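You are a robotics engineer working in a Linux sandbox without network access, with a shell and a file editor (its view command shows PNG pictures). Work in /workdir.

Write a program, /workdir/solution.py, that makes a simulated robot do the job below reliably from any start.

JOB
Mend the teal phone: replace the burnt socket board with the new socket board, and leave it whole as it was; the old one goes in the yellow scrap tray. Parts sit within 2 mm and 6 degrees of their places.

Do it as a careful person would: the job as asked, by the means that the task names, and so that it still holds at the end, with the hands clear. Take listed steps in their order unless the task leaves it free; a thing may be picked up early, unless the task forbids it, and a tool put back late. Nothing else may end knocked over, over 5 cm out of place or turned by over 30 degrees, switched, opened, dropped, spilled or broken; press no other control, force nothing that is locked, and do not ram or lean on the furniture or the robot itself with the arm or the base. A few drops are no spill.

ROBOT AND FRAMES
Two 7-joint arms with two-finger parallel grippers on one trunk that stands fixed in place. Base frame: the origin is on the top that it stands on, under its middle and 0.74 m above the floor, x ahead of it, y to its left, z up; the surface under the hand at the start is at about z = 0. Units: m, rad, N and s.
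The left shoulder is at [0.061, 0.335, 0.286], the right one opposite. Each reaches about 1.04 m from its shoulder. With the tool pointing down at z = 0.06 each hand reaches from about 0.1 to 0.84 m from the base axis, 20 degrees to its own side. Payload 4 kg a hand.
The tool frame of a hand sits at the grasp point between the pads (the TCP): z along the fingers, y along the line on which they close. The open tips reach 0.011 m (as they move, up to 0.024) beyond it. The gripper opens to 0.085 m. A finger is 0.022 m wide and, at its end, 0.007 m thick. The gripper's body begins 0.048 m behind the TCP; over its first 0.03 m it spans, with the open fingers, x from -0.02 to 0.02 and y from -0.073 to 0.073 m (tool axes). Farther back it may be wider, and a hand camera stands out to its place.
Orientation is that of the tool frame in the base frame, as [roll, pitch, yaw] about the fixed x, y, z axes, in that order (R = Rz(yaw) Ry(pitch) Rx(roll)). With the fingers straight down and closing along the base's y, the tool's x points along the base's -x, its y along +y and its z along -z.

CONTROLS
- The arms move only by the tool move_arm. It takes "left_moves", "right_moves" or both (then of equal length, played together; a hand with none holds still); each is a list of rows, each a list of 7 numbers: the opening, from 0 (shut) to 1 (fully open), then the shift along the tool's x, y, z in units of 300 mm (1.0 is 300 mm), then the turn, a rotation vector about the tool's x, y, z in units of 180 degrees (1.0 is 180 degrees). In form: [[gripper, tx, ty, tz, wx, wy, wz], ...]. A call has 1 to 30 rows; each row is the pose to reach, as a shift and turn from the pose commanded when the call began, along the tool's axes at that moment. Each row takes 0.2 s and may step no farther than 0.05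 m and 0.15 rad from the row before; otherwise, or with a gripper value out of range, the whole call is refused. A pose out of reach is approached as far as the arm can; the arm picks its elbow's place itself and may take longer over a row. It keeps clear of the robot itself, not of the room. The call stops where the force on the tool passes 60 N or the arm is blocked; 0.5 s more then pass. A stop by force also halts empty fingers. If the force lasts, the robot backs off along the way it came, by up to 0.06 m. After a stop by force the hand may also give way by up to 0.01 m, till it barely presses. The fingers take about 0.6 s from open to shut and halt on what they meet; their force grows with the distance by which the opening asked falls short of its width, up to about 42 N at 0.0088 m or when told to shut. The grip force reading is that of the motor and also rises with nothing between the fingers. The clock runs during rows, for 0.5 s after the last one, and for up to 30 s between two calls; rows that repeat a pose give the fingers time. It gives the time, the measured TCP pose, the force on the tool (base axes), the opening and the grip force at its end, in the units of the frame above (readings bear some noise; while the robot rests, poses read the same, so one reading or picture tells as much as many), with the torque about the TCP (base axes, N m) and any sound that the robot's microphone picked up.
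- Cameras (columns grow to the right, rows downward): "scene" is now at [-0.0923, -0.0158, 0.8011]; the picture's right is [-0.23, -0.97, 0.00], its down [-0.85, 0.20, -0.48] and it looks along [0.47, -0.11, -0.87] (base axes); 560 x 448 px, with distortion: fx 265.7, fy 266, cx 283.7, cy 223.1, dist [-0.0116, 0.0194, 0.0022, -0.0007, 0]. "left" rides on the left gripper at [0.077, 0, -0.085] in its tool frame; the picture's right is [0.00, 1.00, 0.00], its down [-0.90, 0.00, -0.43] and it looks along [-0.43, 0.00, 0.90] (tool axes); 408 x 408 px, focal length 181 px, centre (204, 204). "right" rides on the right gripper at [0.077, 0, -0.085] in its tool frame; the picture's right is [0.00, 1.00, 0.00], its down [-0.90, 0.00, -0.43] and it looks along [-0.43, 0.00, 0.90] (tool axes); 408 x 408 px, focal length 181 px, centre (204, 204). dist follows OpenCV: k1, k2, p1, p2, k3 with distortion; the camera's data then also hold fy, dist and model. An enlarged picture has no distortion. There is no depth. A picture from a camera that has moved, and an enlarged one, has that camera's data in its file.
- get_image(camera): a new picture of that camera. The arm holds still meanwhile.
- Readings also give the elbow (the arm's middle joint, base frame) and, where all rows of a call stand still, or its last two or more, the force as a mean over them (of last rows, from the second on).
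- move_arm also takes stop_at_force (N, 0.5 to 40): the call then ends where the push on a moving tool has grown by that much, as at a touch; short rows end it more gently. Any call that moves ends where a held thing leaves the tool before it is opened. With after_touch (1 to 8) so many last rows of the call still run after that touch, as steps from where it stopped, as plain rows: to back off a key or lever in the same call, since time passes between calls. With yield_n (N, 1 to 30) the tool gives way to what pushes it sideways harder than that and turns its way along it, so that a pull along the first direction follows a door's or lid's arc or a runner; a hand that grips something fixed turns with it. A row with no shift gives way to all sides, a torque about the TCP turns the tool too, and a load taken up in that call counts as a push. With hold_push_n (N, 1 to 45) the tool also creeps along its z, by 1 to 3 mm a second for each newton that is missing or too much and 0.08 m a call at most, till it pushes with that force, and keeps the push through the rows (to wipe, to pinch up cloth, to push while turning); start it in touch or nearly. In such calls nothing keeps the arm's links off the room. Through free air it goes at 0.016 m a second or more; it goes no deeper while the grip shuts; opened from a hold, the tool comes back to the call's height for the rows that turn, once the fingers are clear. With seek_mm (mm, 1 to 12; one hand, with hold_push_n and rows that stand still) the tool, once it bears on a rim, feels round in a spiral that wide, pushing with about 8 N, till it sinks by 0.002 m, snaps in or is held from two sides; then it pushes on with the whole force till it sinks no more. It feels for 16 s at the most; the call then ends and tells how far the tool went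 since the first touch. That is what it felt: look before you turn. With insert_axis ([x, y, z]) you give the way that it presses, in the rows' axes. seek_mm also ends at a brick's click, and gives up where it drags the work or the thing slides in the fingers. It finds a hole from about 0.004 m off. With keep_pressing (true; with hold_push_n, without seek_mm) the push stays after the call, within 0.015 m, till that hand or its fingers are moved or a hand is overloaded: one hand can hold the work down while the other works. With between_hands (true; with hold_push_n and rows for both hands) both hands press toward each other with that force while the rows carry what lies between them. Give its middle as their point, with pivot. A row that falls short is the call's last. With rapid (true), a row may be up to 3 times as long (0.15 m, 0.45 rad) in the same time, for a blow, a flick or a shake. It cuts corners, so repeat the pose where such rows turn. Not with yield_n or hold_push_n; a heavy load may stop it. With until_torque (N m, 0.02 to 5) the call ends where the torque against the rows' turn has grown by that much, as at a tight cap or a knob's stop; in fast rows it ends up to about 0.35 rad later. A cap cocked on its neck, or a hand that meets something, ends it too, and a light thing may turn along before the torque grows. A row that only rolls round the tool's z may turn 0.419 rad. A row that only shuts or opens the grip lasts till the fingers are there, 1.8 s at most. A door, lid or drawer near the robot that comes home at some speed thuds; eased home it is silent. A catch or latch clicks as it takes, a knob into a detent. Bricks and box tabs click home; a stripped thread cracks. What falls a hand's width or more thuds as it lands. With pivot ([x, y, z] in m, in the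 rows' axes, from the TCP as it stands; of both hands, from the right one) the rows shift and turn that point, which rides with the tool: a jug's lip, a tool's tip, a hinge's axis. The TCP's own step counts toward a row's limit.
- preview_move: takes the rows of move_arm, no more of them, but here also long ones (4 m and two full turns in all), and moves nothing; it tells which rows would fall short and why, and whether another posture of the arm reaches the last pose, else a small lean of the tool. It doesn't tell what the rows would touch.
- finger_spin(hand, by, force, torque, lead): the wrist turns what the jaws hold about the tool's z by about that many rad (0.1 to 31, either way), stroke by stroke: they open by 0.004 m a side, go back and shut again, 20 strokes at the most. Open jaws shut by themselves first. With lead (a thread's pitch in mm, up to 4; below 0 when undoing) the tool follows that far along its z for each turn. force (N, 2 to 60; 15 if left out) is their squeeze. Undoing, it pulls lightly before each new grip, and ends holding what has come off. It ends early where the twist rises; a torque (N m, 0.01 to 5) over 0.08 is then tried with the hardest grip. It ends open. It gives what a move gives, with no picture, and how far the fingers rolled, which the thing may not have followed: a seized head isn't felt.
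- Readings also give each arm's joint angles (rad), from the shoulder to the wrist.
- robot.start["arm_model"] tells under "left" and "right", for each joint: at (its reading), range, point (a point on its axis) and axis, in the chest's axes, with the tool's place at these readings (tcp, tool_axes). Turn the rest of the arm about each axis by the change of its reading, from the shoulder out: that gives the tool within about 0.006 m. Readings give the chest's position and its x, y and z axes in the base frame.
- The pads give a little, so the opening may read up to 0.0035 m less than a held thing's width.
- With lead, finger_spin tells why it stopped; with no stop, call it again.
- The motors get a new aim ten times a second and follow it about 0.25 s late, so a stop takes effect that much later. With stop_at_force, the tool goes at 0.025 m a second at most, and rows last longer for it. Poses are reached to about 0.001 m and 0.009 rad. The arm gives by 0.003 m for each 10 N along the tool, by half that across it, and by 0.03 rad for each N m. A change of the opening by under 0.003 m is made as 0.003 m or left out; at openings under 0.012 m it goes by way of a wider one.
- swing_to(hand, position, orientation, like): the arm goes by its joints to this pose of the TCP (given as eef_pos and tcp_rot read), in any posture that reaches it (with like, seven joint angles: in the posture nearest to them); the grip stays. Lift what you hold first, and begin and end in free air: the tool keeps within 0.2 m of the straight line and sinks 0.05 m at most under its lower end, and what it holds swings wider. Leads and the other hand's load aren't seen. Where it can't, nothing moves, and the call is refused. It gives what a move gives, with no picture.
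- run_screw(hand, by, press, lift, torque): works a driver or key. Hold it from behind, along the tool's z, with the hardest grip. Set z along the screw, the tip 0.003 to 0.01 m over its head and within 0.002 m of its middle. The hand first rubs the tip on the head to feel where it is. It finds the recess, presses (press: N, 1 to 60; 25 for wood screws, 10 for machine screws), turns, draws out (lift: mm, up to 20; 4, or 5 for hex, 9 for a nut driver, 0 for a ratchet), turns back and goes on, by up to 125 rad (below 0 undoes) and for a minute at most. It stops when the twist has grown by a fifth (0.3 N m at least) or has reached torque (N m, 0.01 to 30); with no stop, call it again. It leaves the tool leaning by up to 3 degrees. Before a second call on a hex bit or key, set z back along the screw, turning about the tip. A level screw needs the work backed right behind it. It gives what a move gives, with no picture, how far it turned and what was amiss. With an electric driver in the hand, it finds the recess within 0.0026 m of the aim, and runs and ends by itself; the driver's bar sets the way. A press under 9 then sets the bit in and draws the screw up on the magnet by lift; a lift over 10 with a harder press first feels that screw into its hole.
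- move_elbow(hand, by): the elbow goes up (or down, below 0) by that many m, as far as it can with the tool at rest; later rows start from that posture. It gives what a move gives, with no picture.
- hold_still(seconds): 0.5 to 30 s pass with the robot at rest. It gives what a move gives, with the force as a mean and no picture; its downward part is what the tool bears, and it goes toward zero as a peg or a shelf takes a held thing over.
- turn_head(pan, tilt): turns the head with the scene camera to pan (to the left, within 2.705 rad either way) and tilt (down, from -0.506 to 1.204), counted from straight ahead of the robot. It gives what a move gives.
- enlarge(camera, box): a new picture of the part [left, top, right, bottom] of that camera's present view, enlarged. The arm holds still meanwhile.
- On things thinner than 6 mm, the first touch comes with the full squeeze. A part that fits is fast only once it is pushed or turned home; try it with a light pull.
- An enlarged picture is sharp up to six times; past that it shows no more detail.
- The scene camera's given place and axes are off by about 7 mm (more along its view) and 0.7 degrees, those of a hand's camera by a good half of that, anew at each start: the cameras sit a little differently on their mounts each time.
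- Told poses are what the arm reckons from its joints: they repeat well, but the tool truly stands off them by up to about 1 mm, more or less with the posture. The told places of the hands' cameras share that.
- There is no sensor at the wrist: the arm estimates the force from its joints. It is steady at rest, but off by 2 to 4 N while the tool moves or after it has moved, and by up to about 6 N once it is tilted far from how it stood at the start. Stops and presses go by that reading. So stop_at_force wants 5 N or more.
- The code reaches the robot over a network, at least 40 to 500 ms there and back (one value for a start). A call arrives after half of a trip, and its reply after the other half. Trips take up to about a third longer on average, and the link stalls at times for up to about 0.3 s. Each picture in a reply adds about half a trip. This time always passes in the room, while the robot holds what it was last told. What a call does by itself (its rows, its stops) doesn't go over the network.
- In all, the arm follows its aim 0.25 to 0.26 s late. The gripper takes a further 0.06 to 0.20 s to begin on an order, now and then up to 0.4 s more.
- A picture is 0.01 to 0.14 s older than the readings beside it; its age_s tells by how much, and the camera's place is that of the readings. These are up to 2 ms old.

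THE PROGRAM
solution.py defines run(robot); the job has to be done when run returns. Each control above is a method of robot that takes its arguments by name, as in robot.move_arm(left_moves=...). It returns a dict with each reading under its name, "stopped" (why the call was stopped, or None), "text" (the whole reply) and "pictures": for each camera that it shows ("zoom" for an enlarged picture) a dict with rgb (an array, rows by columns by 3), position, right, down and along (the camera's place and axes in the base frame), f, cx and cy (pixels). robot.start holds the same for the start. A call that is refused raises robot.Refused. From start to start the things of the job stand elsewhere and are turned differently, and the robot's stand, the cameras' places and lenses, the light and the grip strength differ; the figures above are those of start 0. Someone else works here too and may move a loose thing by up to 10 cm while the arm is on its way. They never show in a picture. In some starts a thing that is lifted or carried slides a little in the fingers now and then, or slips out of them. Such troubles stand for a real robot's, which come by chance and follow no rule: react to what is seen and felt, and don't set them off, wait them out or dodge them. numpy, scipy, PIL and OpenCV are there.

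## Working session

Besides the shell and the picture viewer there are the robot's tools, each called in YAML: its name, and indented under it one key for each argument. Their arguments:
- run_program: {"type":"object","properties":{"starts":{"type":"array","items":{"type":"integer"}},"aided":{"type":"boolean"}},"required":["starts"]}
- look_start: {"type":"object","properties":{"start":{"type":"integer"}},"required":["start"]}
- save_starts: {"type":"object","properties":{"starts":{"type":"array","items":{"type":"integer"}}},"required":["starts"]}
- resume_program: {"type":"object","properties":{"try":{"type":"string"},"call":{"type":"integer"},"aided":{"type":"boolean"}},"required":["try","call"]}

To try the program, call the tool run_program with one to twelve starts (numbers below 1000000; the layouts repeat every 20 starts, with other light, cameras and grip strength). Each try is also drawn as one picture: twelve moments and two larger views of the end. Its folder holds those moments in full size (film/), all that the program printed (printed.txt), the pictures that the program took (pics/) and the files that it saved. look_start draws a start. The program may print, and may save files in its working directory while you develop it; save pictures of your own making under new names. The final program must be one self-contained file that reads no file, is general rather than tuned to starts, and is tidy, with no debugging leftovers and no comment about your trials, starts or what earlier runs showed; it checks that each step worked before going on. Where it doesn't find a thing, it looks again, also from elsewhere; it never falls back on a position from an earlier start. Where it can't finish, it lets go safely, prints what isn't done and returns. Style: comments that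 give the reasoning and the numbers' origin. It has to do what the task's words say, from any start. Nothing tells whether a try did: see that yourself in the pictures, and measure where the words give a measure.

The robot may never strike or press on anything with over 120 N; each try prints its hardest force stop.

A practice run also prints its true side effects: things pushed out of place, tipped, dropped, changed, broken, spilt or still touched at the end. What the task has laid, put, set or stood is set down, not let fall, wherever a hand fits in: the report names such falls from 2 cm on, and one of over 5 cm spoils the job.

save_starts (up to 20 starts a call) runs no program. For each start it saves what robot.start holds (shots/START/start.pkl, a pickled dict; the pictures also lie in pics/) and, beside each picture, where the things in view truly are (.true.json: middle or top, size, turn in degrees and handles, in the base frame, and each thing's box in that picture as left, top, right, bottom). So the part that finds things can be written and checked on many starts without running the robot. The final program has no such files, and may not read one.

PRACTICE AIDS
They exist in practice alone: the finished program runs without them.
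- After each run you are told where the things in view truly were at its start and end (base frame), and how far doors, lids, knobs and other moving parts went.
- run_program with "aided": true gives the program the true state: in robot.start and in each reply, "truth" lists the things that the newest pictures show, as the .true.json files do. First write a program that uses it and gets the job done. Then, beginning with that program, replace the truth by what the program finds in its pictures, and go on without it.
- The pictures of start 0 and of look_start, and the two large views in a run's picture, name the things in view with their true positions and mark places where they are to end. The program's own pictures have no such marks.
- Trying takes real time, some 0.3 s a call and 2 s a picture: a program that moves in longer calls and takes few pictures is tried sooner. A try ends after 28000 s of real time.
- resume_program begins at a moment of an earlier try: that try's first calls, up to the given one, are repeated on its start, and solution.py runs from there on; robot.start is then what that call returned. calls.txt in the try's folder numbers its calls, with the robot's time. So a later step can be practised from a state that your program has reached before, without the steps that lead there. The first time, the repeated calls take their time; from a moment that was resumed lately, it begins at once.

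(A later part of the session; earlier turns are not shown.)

```bash
cd /workdir; cp dev/sol.py dev/sol_v8.py; cp dev/sol.py solution.py; diff dev/sol_v7.py dev/sol.py; md5sum solution.py
```

```text
436a437,441
> def block(x, y, z=(0, 0)):
>     """The corners of a box that spans these ranges, given in mm."""
>     return np.array(list(itertools.product(x, y, z))) * MM
> 
> 
439a445,446
> # The foot of the mast that bears the robot's head, triangulated with the hand camera.
> MAST_FOOT = block((-75, 75), (-28, 28), (0, 100))
447c454
<     """The tool's pose, leant if need be so that the wrist, 0.31 m up it, stays off the shoulder.
---
>     """The tool's pose, leant as little as will keep the hand clear of the robot itself.
449,450c456,459
<     It leans about the closing line, so the pads stay flat on a part, and a
<     rounded corner of the tips (6 mm aside, 16 mm past the TCP) takes their place.
---
>     The wrist, 0.31 m up the tool, stays off the shoulder, and the camera's line of
>     sight 15 mm off the mast's foot. The tool leans about the closing line, so the
>     pads stay flat on a part, and a rounded corner of the tips (6 mm aside, 16 mm
>     past the TCP) takes their place.
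452,457c461,471
<     for lean in sorted(np.arange(-30, 31, 3) * DEG, key=abs):
<         corner = pose((-6 * MM * np.sign(lean), 0, 16 * MM))
<         leant = tool @ pose((0, 0, 16 * MM), (0, lean, 0)) @ inverse(corner)
<         if np.linalg.norm(carry(leant, (0, 0, -0.31))[:2] - SHOULDERS["right"]) > TOO_CLOSE:
<             return leant
<     return tool
---
>     def leant(angle):
>         corner = pose((-6 * MM * np.sign(angle), 0, 16 * MM))
>         return tool @ pose((0, 0, 16 * MM), (0, angle, 0)) @ inverse(corner)
> 
>     def shortfall(T):
>         wrist, lens = carry(T, [(0, 0, -0.31), (0.077, 0, -0.085)])
>         sight = np.linspace(lens, tool[:3, 3] * (1, 1, 0), 30)
>         return (max(TOO_CLOSE - np.linalg.norm(wrist[:2] - SHOULDERS["right"]), 0)
>                 + max(0.015 - (abs(sight) - MAST_FOOT.max(0)).max(1).min(), 0))
> 
>     return min(map(leant, sorted(np.arange(-30, 31, 3) * DEG, key=abs)), key=shortfall)
470,474d483
< def block(x, y, z=(0, 0)):
<     """The corners of a box that spans these ranges, given in mm."""
<     return np.array(list(itertools.product(x, y, z))) * MM
< 
< 
830a840
>         self.under = {self.back: self.speaker, self.speaker: self.new}
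926c936
<             part.parked = False
---
>             part.parked, part.misses = False, 0
1065a1076
>         self.mat.paint(self.mat.tall, MAST_FOOT, 1)
1398a1410,1413
>                 if put == self.fit_in and part in self.under:
>                     # The mishap may have upset what the part is to cover, or be due to it.
>                     self.bring(part, self.park, self.on_mat)
>                     self.bring(self.under[part], self.fit_in, self.is_home)
64f69ea4bac6f469a3de596a192abdff  solution.py
```

run_program:
  starts: [50,51,52,53,54,55,56,57,58,59]

```text
start 50: the program ran to its end; ended at 178 s after 162 calls; force stops 0; side effects: none; picture: runs/041_start50/film.png
truly, at the start (base frame, m): new socket board middle [0.38, 0.12, 0.015], turned -68.0 degrees; teal phone back middle [0.324, -0.04, 0.031], turned -90.0 degrees; yellow scrap tray top [0.172, 0.02, 0.004], turned 73.0 degrees; leaflet middle [0.55, -0.143, 0.133], turned -88.0 degrees; blue metal sleeve middle [0.431, 0.285, 0.043], turned -90.0 degrees; purple round cell middle [0.354, 0.241, 0.037], turned -90.0 degrees; purple round cell middle [0.354, 0.273, 0.037], turned -90.0 degrees; purple round cell middle [0.354, 0.305, 0.037], turned -90.0 degrees; pencil middle [0.649, 0.236, 0.089], turned -9.0 degrees; purple round cell middle [0.354, 0.337, 0.037], turned -90.0 degrees; small parts board middle [0.38, 0.12, 0.007], turned -68.0 degrees; pen middle [0.663, 0.208, 0.075], turned 49.0 degrees; black cell holder middle [0.354, 0.305, 0.008], turned -90.0 degrees; purple round cell middle [0.354, 0.369, 0.037], turned -90.0 degrees; orange dust cap middle [0.284, 0.22, 0.005], turned -90.0 degrees; pen middle [0.689, 0.204, 0.075], turned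 111.0 degrees
truly, at the end (base frame, m): new socket board middle [0.273, -0.04, 0.03], turned -91.0 degrees; teal phone back middle [0.324, -0.04, 0.031], turned -90.0 degrees; burnt socket board middle [0.173, 0.021, 0.006], turned -109.0 degrees; yellow scrap tray top [0.172, 0.02, 0.004], turned 73.0 degrees; yellow scrap tray middle [0.172, 0.02, 0.011], turned 73.0 degrees; small parts board middle [0.38, 0.12, 0.007], turned -68.0 degrees; leaflet middle [0.55, -0.143, 0.133], turned -88.0 degrees; purple round cell middle [0.354, 0.369, 0.037], turned -90.0 degrees; orange dust cap middle [0.284, 0.22, 0.005], turned -90.0 degrees; purple round cell middle [0.354, 0.241, 0.037], turned -90.0 degrees; purple round cell middle [0.354, 0.337, 0.037], turned -90.0 degrees; purple round cell middle [0.354, 0.305, 0.037], turned -90.0 degrees; orange dust cap middle [0.229, 0.22, 0.005], turned -90.0 degrees; blue metal sleeve middle [0.431, 0.285, 0.043], turned -90.0 degrees; purple round cell middle [0.354, 0.273, 0.037], turned -90.0 degrees; white cell spacer middle [0.284, 0.325, 0.011], turned -90.0 degrees
The phone is mended.

start 51: the program ran to its end; ended at 334 s after 204 calls; force stops 0; side effects: none; picture: runs/041_start51/film.png
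truly, at the start (base frame, m): new socket board middle [0.258, 0.035, 0.015], turned -109.0 degrees; teal phone back middle [0.324, -0.09, 0.031], turned -90.0 degrees; yellow scrap tray top [0.279, -0.288, 0.004], turned -53.0 degrees; leaflet middle [0.542, -0.103, 0.133], turned -94.0 degrees; yellow scrap tray middle [0.279, -0.288, 0.011], turned -53.0 degrees; pencil middle [0.649, 0.186, 0.089], turned -9.0 degrees; pen middle [0.663, 0.158, 0.075], turned 49.0 degrees; purple round cell middle [0.354, 0.191, 0.037], turned -90.0 degrees; pen middle [0.689, 0.154, 0.075], turned 111.0 degrees; blue metal sleeve middle [0.431, 0.235, 0.043], turned -90.0 degrees; pencil middle [0.712, 0.175, 0.089], turned 170.0 degrees; small parts board middle [0.258, 0.035, 0.007], turned -109.0 degrees; purple round cell middle [0.354, 0.223, 0.037], turned -90.0 degrees; marker pen middle [0.677, 0.197, 0.072], turned 37.0 degrees; purple round cell middle [0.354, 0.255, 0.037], turned -90.0 degrees; pot of pens middle [0.68, 0.181, 0.049], turned -70.0 degrees
truly, at the end (base frame, m): new socket board middle [0.273, -0.09, 0.03], turned -90.0 degrees; teal phone back middle [0.324, -0.09, 0.031], turned -90.0 degrees; burnt socket board middle [0.274, -0.289, 0.006], turned -78.0 degrees; yellow scrap tray top [0.279, -0.288, 0.004], turned -53.0 degrees; small parts board middle [0.258, 0.035, 0.007], turned -109.0 degrees; leaflet middle [0.542, -0.103, 0.133], turned -94.0 degrees; yellow scrap tray middle [0.279, -0.288, 0.011], turned -53.0 degrees; orange dust cap middle [0.284, 0.17, 0.005], turned -90.0 degrees; purple round cell middle [0.354, 0.191, 0.037], turned -90.0 degrees; purple round cell middle [0.354, 0.319, 0.037], turned -90.0 degrees; orange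 dust cap middle [0.229, 0.17, 0.005], turned -90.0 degrees; purple round cell middle [0.354, 0.287, 0.037], turned -90.0 degrees; purple round cell middle [0.354, 0.223, 0.037], turned -90.0 degrees; purple round cell middle [0.354, 0.255, 0.037], turned -90.0 degrees; steel assembly stand middle [0.314, 0.45, 0.009], turned -90.0 degrees; blue metal sleeve middle [0.431, 0.235, 0.043], turned -90.0 degrees
Trying again: the fingers missed the phone back.
Trying again: the phone back sits askew in the fingers.
The phone is mended.

start 52: the program ran to its end; ended at 231 s after 162 calls; force stops 0; side effects: none; picture: runs/041_start52/film.png
truly, at the start (base frame, m): new socket board middle [0.324, 0.094, 0.015], turned -65.0 degrees; teal phone back middle [0.324, -0.09, 0.031], turned -90.0 degrees; yellow scrap tray top [0.11, -0.106, 0.004], turned -87.0 degrees; leaflet middle [0.586, -0.103, 0.133], turned -92.0 degrees; pencil middle [0.649, 0.186, 0.089], turned -9.0 degrees; blue metal sleeve middle [0.431, 0.235, 0.043], turned -90.0 degrees; purple round cell middle [0.354, 0.191, 0.037], turned -90.0 degrees; pen middle [0.663, 0.158, 0.075], turned 49.0 degrees; purple round cell middle [0.354, 0.223, 0.037], turned -90.0 degrees; small parts board middle [0.324, 0.094, 0.007], turned -65.0 degrees; pen middle [0.689, 0.154, 0.075], turned 111.0 degrees; purple round cell middle [0.354, 0.255, 0.037], turned -90.0 degrees; marker pen middle [0.677, 0.197, 0.072], turned 37.0 degrees; pencil middle [0.712, 0.175, 0.089], turned 170.0 degrees; pen middle [0.699, 0.202, 0.075], turned -132.0 degrees; purple round cell middle [0.354, 0.287, 0.037], turned -90.0 degrees
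truly, at the end (base frame, m): new socket board middle [0.273, -0.09, 0.03], turned -90.0 degrees; teal phone back middle [0.324, -0.09, 0.031], turned -90.0 degrees; burnt socket board middle [0.107, -0.107, 0.006], turned -12.0 degrees; yellow scrap tray top [0.11, -0.106, 0.004], turned -87.0 degrees; small parts board middle [0.324, 0.094, 0.007], turned -65.0 degrees; leaflet middle [0.586, -0.103, 0.133], turned -92.0 degrees; yellow scrap tray middle [0.11, -0.106, 0.011], turned -87.0 degrees; orange dust cap middle [0.284, 0.17, 0.005], turned -90.0 degrees; purple round cell middle [0.354, 0.191, 0.037], turned -90.0 degrees; purple round cell middle [0.354, 0.319, 0.037], turned -90.0 degrees; orange dust cap middle [0.229, 0.17, 0.005], turned -90.0 degrees; purple round cell middle [0.354, 0.287, 0.037], turned -90.0 degrees; purple round cell middle [0.354, 0.223, 0.037], turned -90.0 degrees; purple round cell middle [0.354, 0.255, 0.037], turned -90.0 degrees; steel assembly stand middle [0.314, 0.45, 0.009], turned -90.0 degrees; blue metal sleeve middle [0.431, 0.235, 0.043], turned -90.0 degrees
The phone is mended.

start 53: the program ran to its end; ended at 190 s after 161 calls; force stops 0; side effects: none; picture: runs/041_start53/film.png
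truly, at the start (base frame, m): new socket board middle [0.23, 0.126, 0.015], turned -60.0 degrees; teal phone back middle [0.274, -0.04, 0.031], turned -90.0 degrees; yellow scrap tray top [0.28, -0.213, 0.004], turned -122.0 degrees; pencil middle [0.599, 0.236, 0.089], turned -9.0 degrees; leaflet middle [0.488, -0.108, 0.133], turned -86.0 degrees; pen middle [0.613, 0.208, 0.075], turned 49.0 degrees; blue metal sleeve middle [0.381, 0.285, 0.043], turned -90.0 degrees; purple round cell middle [0.304, 0.241, 0.037], turned -90.0 degrees; pen middle [0.639, 0.204, 0.075], turned 111.0 degrees; purple round cell middle [0.304, 0.273, 0.037], turned -90.0 degrees; marker pen middle [0.627, 0.247, 0.072], turned 37.0 degrees; pencil middle [0.662, 0.225, 0.089], turned 170.0 degrees; pen middle [0.649, 0.252, 0.075], turned -132.0 degrees; purple round cell middle [0.304, 0.305, 0.037], turned -90.0 degrees; pot of pens middle [0.63, 0.231, 0.049], turned -70.0 degrees; purple round cell middle [0.304, 0.337, 0.037], turned -90.0 degrees
truly, at the end (base frame, m): new socket board middle [0.223, -0.04, 0.03], turned -90.0 degrees; teal phone back middle [0.274, -0.04, 0.031], turned -90.0 degrees; burnt socket board middle [0.274, -0.223, 0.006], turned -62.0 degrees; yellow scrap tray top [0.28, -0.213, 0.004], turned -122.0 degrees; leaflet middle [0.488, -0.108, 0.133], turned -86.0 degrees; yellow scrap tray middle [0.28, -0.213, 0.011], turned -122.0 degrees; small parts board middle [0.23, 0.126, 0.007], turned -60.0 degrees; orange dust cap middle [0.234, 0.22, 0.005], turned -90.0 degrees; purple round cell middle [0.304, 0.241, 0.037], turned -90.0 degrees; purple round cell middle [0.304, 0.369, 0.037], turned -90.0 degrees; purple round cell middle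 [0.304, 0.337, 0.037], turned -90.0 degrees; orange dust cap middle [0.179, 0.22, 0.005], turned -90.0 degrees; blue metal sleeve middle [0.381, 0.285, 0.043], turned -90.0 degrees; purple round cell middle [0.304, 0.305, 0.037], turned -90.0 degrees; purple round cell middle [0.304, 0.273, 0.037], turned -90.0 degrees; leaflet middle [0.548, 0.5, 0.133], turned -90.0 degrees
The phone is mended.

start 54: the program ran to its end; ended at 238 s after 161 calls; force stops 0; side effects: none; picture: runs/041_start54/film.png
truly, at the start (base frame, m): new socket board middle [0.358, 0.105, 0.015], turned -71.0 degrees; teal phone back middle [0.324, -0.04, 0.031], turned -90.0 degrees; yellow scrap tray top [0.292, -0.2, 0.004], turned -71.0 degrees; purple round cell middle [0.354, 0.241, 0.037], turned -90.0 degrees; blue metal sleeve middle [0.431, 0.285, 0.043], turned -90.0 degrees; pencil middle [0.649, 0.236, 0.089], turned -9.0 degrees; small parts board middle [0.358, 0.105, 0.007], turned -71.0 degrees; yellow scrap tray middle [0.292, -0.2, 0.011], turned -71.0 degrees; purple round cell middle [0.354, 0.273, 0.037], turned -90.0 degrees; pen middle [0.663, 0.208, 0.075], turned 49.0 degrees; leaflet middle [0.611, -0.145, 0.133], turned -89.0 degrees; purple round cell middle [0.354, 0.305, 0.037], turned -90.0 degrees; pen middle [0.689, 0.204, 0.075], turned 111.0 degrees; marker pen middle [0.677, 0.247, 0.072], turned 37.0 degrees; pencil middle [0.712, 0.225, 0.089], turned 170.0 degrees; orange dust cap middle [0.284, 0.22, 0.005], turned -90.0 degrees
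truly, at the end (base frame, m): new socket board middle [0.273, -0.04, 0.03], turned -91.0 degrees; teal phone back middle [0.324, -0.04, 0.031], turned -90.0 degrees; burnt socket board middle [0.292, -0.197, 0.006], turned -70.0 degrees; yellow scrap tray top [0.292, -0.2, 0.004], turned -71.0 degrees; small parts board middle [0.358, 0.105, 0.007], turned -71.0 degrees; yellow scrap tray middle [0.292, -0.2, 0.011], turned -71.0 degrees; leaflet middle [0.611, -0.145, 0.133], turned -89.0 degrees; purple round cell middle [0.354, 0.369, 0.037], turned -90.0 degrees; orange dust cap middle [0.284, 0.22, 0.005], turned -90.0 degrees; purple round cell middle [0.354, 0.241, 0.037], turned -90.0 degrees; purple round cell middle [0.354, 0.337, 0.037], turned -90.0 degrees; orange dust cap middle [0.229, 0.22, 0.005], turned -90.0 degrees; purple round cell middle [0.354, 0.305, 0.037], turned -90.0 degrees; blue metal sleeve middle [0.431, 0.285, 0.043], turned -90.0 degrees; purple round cell middle [0.354, 0.273, 0.037], turned -90.0 degrees; white cell spacer middle [0.284, 0.325, 0.011], turned -90.0 degrees
The phone is mended.

start 55: the program ran to its end; ended at 196 s after 159 calls; force stops 0; side effects: none; picture: runs/041_start55/film.png
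truly, at the start (base frame, m): new socket board middle [0.218, 0.09, 0.015], turned -98.0 degrees; teal phone back middle [0.274, -0.04, 0.031], turned -90.0 degrees; yellow scrap tray top [0.336, -0.193, 0.004], turned -71.0 degrees; purple round cell middle [0.304, 0.241, 0.037], turned -90.0 degrees; yellow scrap tray middle [0.336, -0.193, 0.011], turned -71.0 degrees; leaflet middle [0.564, -0.1, 0.133], turned -88.0 degrees; blue metal sleeve middle [0.381, 0.285, 0.043], turned -90.0 degrees; purple round cell middle [0.304, 0.273, 0.037], turned -90.0 degrees; pencil middle [0.599, 0.236, 0.089], turned -9.0 degrees; small parts board middle [0.218, 0.09, 0.007], turned -98.0 degrees; pen middle [0.613, 0.208, 0.075], turned 49.0 degrees; purple round cell middle [0.304, 0.305, 0.037], turned -90.0 degrees; orange dust cap middle [0.234, 0.22, 0.005], turned -90.0 degrees; pen middle [0.639, 0.204, 0.075], turned 111.0 degrees; purple round cell middle [0.304, 0.337, 0.037], turned -90.0 degrees; black cell holder middle [0.304, 0.305, 0.008], turned -90.0 degrees
truly, at the end (base frame, m): new socket board middle [0.223, -0.04, 0.03], turned -90.0 degrees; teal phone back middle [0.274, -0.04, 0.031], turned -90.0 degrees; burnt socket board middle [0.343, -0.199, 0.006], turned -70.0 degrees; yellow scrap tray top [0.336, -0.193, 0.004], turned -71.0 degrees; small parts board middle [0.218, 0.09, 0.007], turned -98.0 degrees; yellow scrap tray middle [0.336, -0.193, 0.011], turned -71.0 degrees; leaflet middle [0.564, -0.1, 0.133], turned -88.0 degrees; orange dust cap middle [0.234, 0.22, 0.005], turned -90.0 degrees; purple round cell middle [0.304, 0.241, 0.037], turned -90.0 degrees; purple round cell middle [0.304, 0.369, 0.037], turned -90.0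 degrees; purple round cell middle [0.304, 0.337, 0.037], turned -90.0 degrees; orange dust cap middle [0.179, 0.22, 0.005], turned -90.0 degrees; blue metal sleeve middle [0.381, 0.285, 0.043], turned -90.0 degrees; purple round cell middle [0.304, 0.305, 0.037], turned -90.0 degrees; purple round cell middle [0.304, 0.273, 0.037], turned -90.0 degrees; leaflet middle [0.548, 0.5, 0.133], turned -90.0 degrees
The phone is mended.

start 56: the program ran to its end; ended at 191 s after 162 calls; force stops 0; side effects: none; picture: runs/041_start56/film.png
truly, at the start (base frame, m): new socket board middle [0.173, 0.088, 0.015], turned -73.0 degrees; teal phone back middle [0.274, -0.04, 0.031], turned -90.0 degrees; yellow scrap tray top [0.192, -0.215, 0.004], turned -113.0 degrees; leaflet middle [0.475, -0.091, 0.133], turned -92.0 degrees; pencil middle [0.599, 0.236, 0.089], turned -9.0 degrees; pen middle [0.613, 0.208, 0.075], turned 49.0 degrees; pen middle [0.639, 0.204, 0.075], turned 111.0 degrees; pencil middle [0.662, 0.225, 0.089], turned 170.0 degrees; marker pen middle [0.627, 0.247, 0.072], turned 37.0 degrees; blue metal sleeve middle [0.381, 0.285, 0.043], turned -90.0 degrees; pen middle [0.649, 0.252, 0.075], turned -132.0 degrees; purple round cell middle [0.304, 0.241, 0.037], turned -90.0 degrees; pot of pens middle [0.63, 0.231, 0.049], turned -70.0 degrees; purple round cell middle [0.304, 0.273, 0.037], turned -90.0 degrees; purple round cell middle [0.304, 0.305, 0.037], turned -90.0 degrees; orange dust cap middle [0.234, 0.22, 0.005], turned -90.0 degrees
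truly, at the end (base frame, m): teal phone back middle [0.274, -0.04, 0.031], turned -90.0 degrees; burnt socket board middle [0.181, -0.217, 0.006], turned -46.0 degrees; yellow scrap tray top [0.19, -0.214, 0.004], turned -113.0 degrees; leaflet middle [0.475, -0.091, 0.133], turned -92.0 degrees; small parts board middle [0.173, 0.088, 0.007], turned -73.0 degrees; yellow scrap tray middle [0.19, -0.214, 0.011], turned -113.0 degrees; orange dust cap middle [0.234, 0.22, 0.005], turned -90.0 degrees; purple round cell middle [0.304, 0.241, 0.037], turned -90.0 degrees; purple round cell middle [0.304, 0.369, 0.037], turned -90.0 degrees; purple round cell middle [0.304, 0.337, 0.037], turned -90.0 degrees; orange dust cap middle [0.179, 0.22, 0.005], turned -90.0 degrees; blue metal sleeve middle [0.381, 0.285, 0.043], turned -90.0 degrees; purple round cell middle [0.304, 0.305, 0.037], turned -90.0 degrees; purple round cell middle [0.304, 0.273, 0.037], turned -90.0 degrees; leaflet middle [0.548, 0.5, 0.133], turned -90.0 degrees; black cell holder middle [0.304, 0.305, 0.008], turned -90.0 degrees
The phone is mended.

start 57: the program ran to its end; ended at 227 s after 159 calls; force stops 0; side effects: none; picture: runs/041_start57/film.png
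truly, at the start (base frame, m): new socket board middle [0.269, 0.06, 0.015], turned -111.0 degrees; teal phone back middle [0.274, -0.09, 0.031], turned -90.0 degrees; yellow scrap tray top [0.261, -0.236, 0.004], turned -126.0 degrees; leaflet middle [0.495, -0.097, 0.133], turned -94.0 degrees; pencil middle [0.599, 0.186, 0.089], turned -9.0 degrees; pen middle [0.613, 0.158, 0.075], turned 49.0 degrees; pen middle [0.639, 0.154, 0.075], turned 111.0 degrees; yellow scrap tray middle [0.261, -0.236, 0.011], turned -126.0 degrees; pencil middle [0.662, 0.175, 0.089], turned 170.0 degrees; marker pen middle [0.627, 0.197, 0.072], turned 37.0 degrees; blue metal sleeve middle [0.381, 0.235, 0.043], turned -90.0 degrees; purple round cell middle [0.304, 0.191, 0.037], turned -90.0 degrees; pot of pens middle [0.63, 0.181, 0.049], turned -70.0 degrees; purple round cell middle [0.304, 0.223, 0.037], turned -90.0 degrees; small parts board middle [0.269, 0.06, 0.007], turned -111.0 degrees; purple round cell middle [0.304, 0.255, 0.037], turned -90.0 degrees
truly, at the end (base frame, m): new socket board middle [0.223, -0.09, 0.03], turned -90.0 degrees; teal phone back middle [0.274, -0.09, 0.031], turned -90.0 degrees; burnt socket board middle [0.255, -0.234, 0.006], turned -65.0 degrees; yellow scrap tray top [0.26, -0.236, 0.004], turned -126.0 degrees; yellow scrap tray middle [0.26, -0.236, 0.011], turned -126.0 degrees; small parts board middle [0.269, 0.06, 0.007], turned -111.0 degrees; leaflet middle [0.495, -0.097, 0.133], turned -94.0 degrees; orange dust cap middle [0.234, 0.17, 0.005], turned -90.0 degrees; purple round cell middle [0.304, 0.191, 0.037], turned -90.0 degrees; purple round cell middle [0.304, 0.319, 0.037], turned -90.0 degrees; orange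 dust cap middle [0.179, 0.17, 0.005], turned -90.0 degrees; leaflet middle [0.548, 0.45, 0.133], turned -90.0 degrees; purple round cell middle [0.304, 0.287, 0.037], turned -90.0 degrees; purple round cell middle [0.304, 0.223, 0.037], turned -90.0 degrees; purple round cell middle [0.304, 0.255, 0.037], turned -90.0 degrees; blue metal sleeve middle [0.381, 0.235, 0.043], turned -90.0 degrees
The phone is mended.

start 58: the program ran to its end; ended at 181 s after 159 calls; force stops 0; side effects: none; picture: runs/041_start58/film.png
truly, at the start (base frame, m): new socket board middle [0.246, 0.086, 0.015], turned -105.0 degrees; teal phone back middle [0.274, -0.04, 0.031], turned -90.0 degrees; yellow scrap tray top [0.266, -0.213, 0.004], turned -120.0 degrees; pen middle [0.613, 0.208, 0.075], turned 49.0 degrees; pencil middle [0.599, 0.236, 0.089], turned -9.0 degrees; pen middle [0.639, 0.204, 0.075], turned 111.0 degrees; leaflet middle [0.547, -0.108, 0.133], turned -88.0 degrees; pencil middle [0.662, 0.225, 0.089], turned 170.0 degrees; marker pen middle [0.627, 0.247, 0.072], turned 37.0 degrees; pen middle [0.649, 0.252, 0.075], turned -132.0 degrees; pot of pens middle [0.63, 0.231, 0.049], turned -70.0 degrees; yellow scrap tray middle [0.266, -0.213, 0.011], turned -120.0 degrees; blue metal sleeve middle [0.381, 0.285, 0.043], turned -90.0 degrees; purple round cell middle [0.304, 0.241, 0.037], turned -90.0 degrees; purple round cell middle [0.304, 0.273, 0.037], turned -90.0 degrees; small parts board middle [0.246, 0.086, 0.007], turned -105.0 degrees
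truly, at the end (base frame, m): teal phone back middle [0.274, -0.04, 0.031], turned -90.0 degrees; burnt socket board middle [0.264, -0.215, 0.006], turned -59.0 degrees; yellow scrap tray top [0.266, -0.213, 0.004], turned -120.0 degrees; small parts board middle [0.246, 0.086, 0.007], turned -105.0 degrees; yellow scrap tray middle [0.266, -0.213, 0.011], turned -120.0 degrees; leaflet middle [0.547, -0.108, 0.133], turned -88.0 degrees; orange dust cap middle [0.234, 0.22, 0.005], turned -90.0 degrees; purple round cell middle [0.304, 0.241, 0.037], turned -90.0 degrees; purple round cell middle [0.304, 0.369, 0.037], turned -90.0 degrees; purple round cell middle [0.304, 0.337, 0.037], turned -90.0 degrees; orange dust cap middle [0.179, 0.22, 0.005], turned -90.0 degrees; blue metal sleeve middle [0.381, 0.285, 0.043], turned -90.0 degrees; purple round cell middle [0.304, 0.305, 0.037], turned -90.0 degrees; purple round cell middle [0.304, 0.273, 0.037], turned -90.0 degrees; leaflet middle [0.548, 0.5, 0.133], turned -90.0 degrees; black cell holder middle [0.304, 0.305, 0.008], turned -90.0 degrees
The phone is mended.

start 59: the program ran to its end; ended at 179 s after 161 calls; force stops 0; side effects: none; picture: runs/041_start59/film.png
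truly, at the start (base frame, m): new socket board middle [0.289, 0.086, 0.015], turned -127.0 degrees; teal phone back middle [0.274, -0.04, 0.031], turned -90.0 degrees; yellow scrap tray top [0.227, -0.24, 0.004], turned -110.0 degrees; leaflet middle [0.528, -0.132, 0.133], turned -103.0 degrees; purple round cell middle [0.304, 0.241, 0.037], turned -90.0 degrees; small parts board middle [0.289, 0.086, 0.007], turned -127.0 degrees; blue metal sleeve middle [0.381, 0.285, 0.043], turned -90.0 degrees; purple round cell middle [0.304, 0.273, 0.037], turned -90.0 degrees; pencil middle [0.599, 0.236, 0.089], turned -9.0 degrees; yellow scrap tray middle [0.227, -0.24, 0.011], turned -110.0 degrees; pen middle [0.613, 0.208, 0.075], turned 49.0 degrees; purple round cell middle [0.304, 0.305, 0.037], turned -90.0 degrees; orange dust cap middle [0.234, 0.22, 0.005], turned -90.0 degrees; pen middle [0.639, 0.204, 0.075], turned 111.0 degrees; purple round cell middle [0.304, 0.337, 0.037], turned -90.0 degrees; black cell holder middle [0.304, 0.305, 0.008], turned -90.0 degrees
truly, at the end (base frame, m): new socket board middle [0.223, -0.04, 0.03], turned -90.0 degrees; teal phone back middle [0.274, -0.04, 0.031], turned -90.0 degrees; burnt socket board middle [0.219, -0.255, 0.006], turned -63.0 degrees; yellow scrap tray top [0.227, -0.24, 0.004], turned -110.0 degrees; small parts board middle [0.289, 0.086, 0.007], turned -127.0 degrees; yellow scrap tray middle [0.227, -0.24, 0.011], turned -110.0 degrees; leaflet middle [0.528, -0.132, 0.133], turned -103.0 degrees; orange dust cap middle [0.234, 0.22, 0.005], turned -90.0 degrees; purple round cell middle [0.304, 0.241, 0.037], turned -90.0 degrees; purple round cell middle [0.304, 0.369, 0.037],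 turned -90.0 degrees; purple round cell middle [0.304, 0.337, 0.037], turned -90.0 degrees; orange dust cap middle [0.179, 0.22, 0.005], turned -90.0 degrees; blue metal sleeve middle [0.381, 0.285, 0.043], turned -90.0 degrees; purple round cell middle [0.304, 0.305, 0.037], turned -90.0 degrees; purple round cell middle [0.304, 0.273, 0.037], turned -90.0 degrees; leaflet middle [0.548, 0.5, 0.133], turned -90.0 degrees
The phone is mended.
```

```bash
cd /workdir && md5sum solution.py dev/sol.py dev/sol_v8.py && wc -l solution.py && ls runs | tail -15
```

```text
64f69ea4bac6f469a3de596a192abdff  solution.py
64f69ea4bac6f469a3de596a192abdff  dev/sol.py
64f69ea4bac6f469a3de596a192abdff  dev/sol_v8.py
1437 solution.py
040_start10
040_start11
040_start13
040_start15
040_start7
041_start50
041_start51
041_start52
041_start53
041_start54
041_start55
041_start56
041_start57
041_start58
041_start59
```

```bash
cd /workdir && for s in 51 56 58; do echo "== $s"; ls runs/041_start$s; cat runs/041_start$s/printed.txt | head -40; ls runs/041_start$s/pics | wc -l; done
```

```text
== 51
calls.txt
film
film.png
pics
printed.txt
solution.py
Trying again: the fingers missed the phone back.
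Trying again: the phone back sits askew in the fingers.
The phone is mended.
92
== 56
calls.txt
film
film.png
pics
printed.txt
solution.py
The phone is mended.
70
== 58
calls.txt
film
film.png
pics
printed.txt
solution.py
The phone is mended.
70
```

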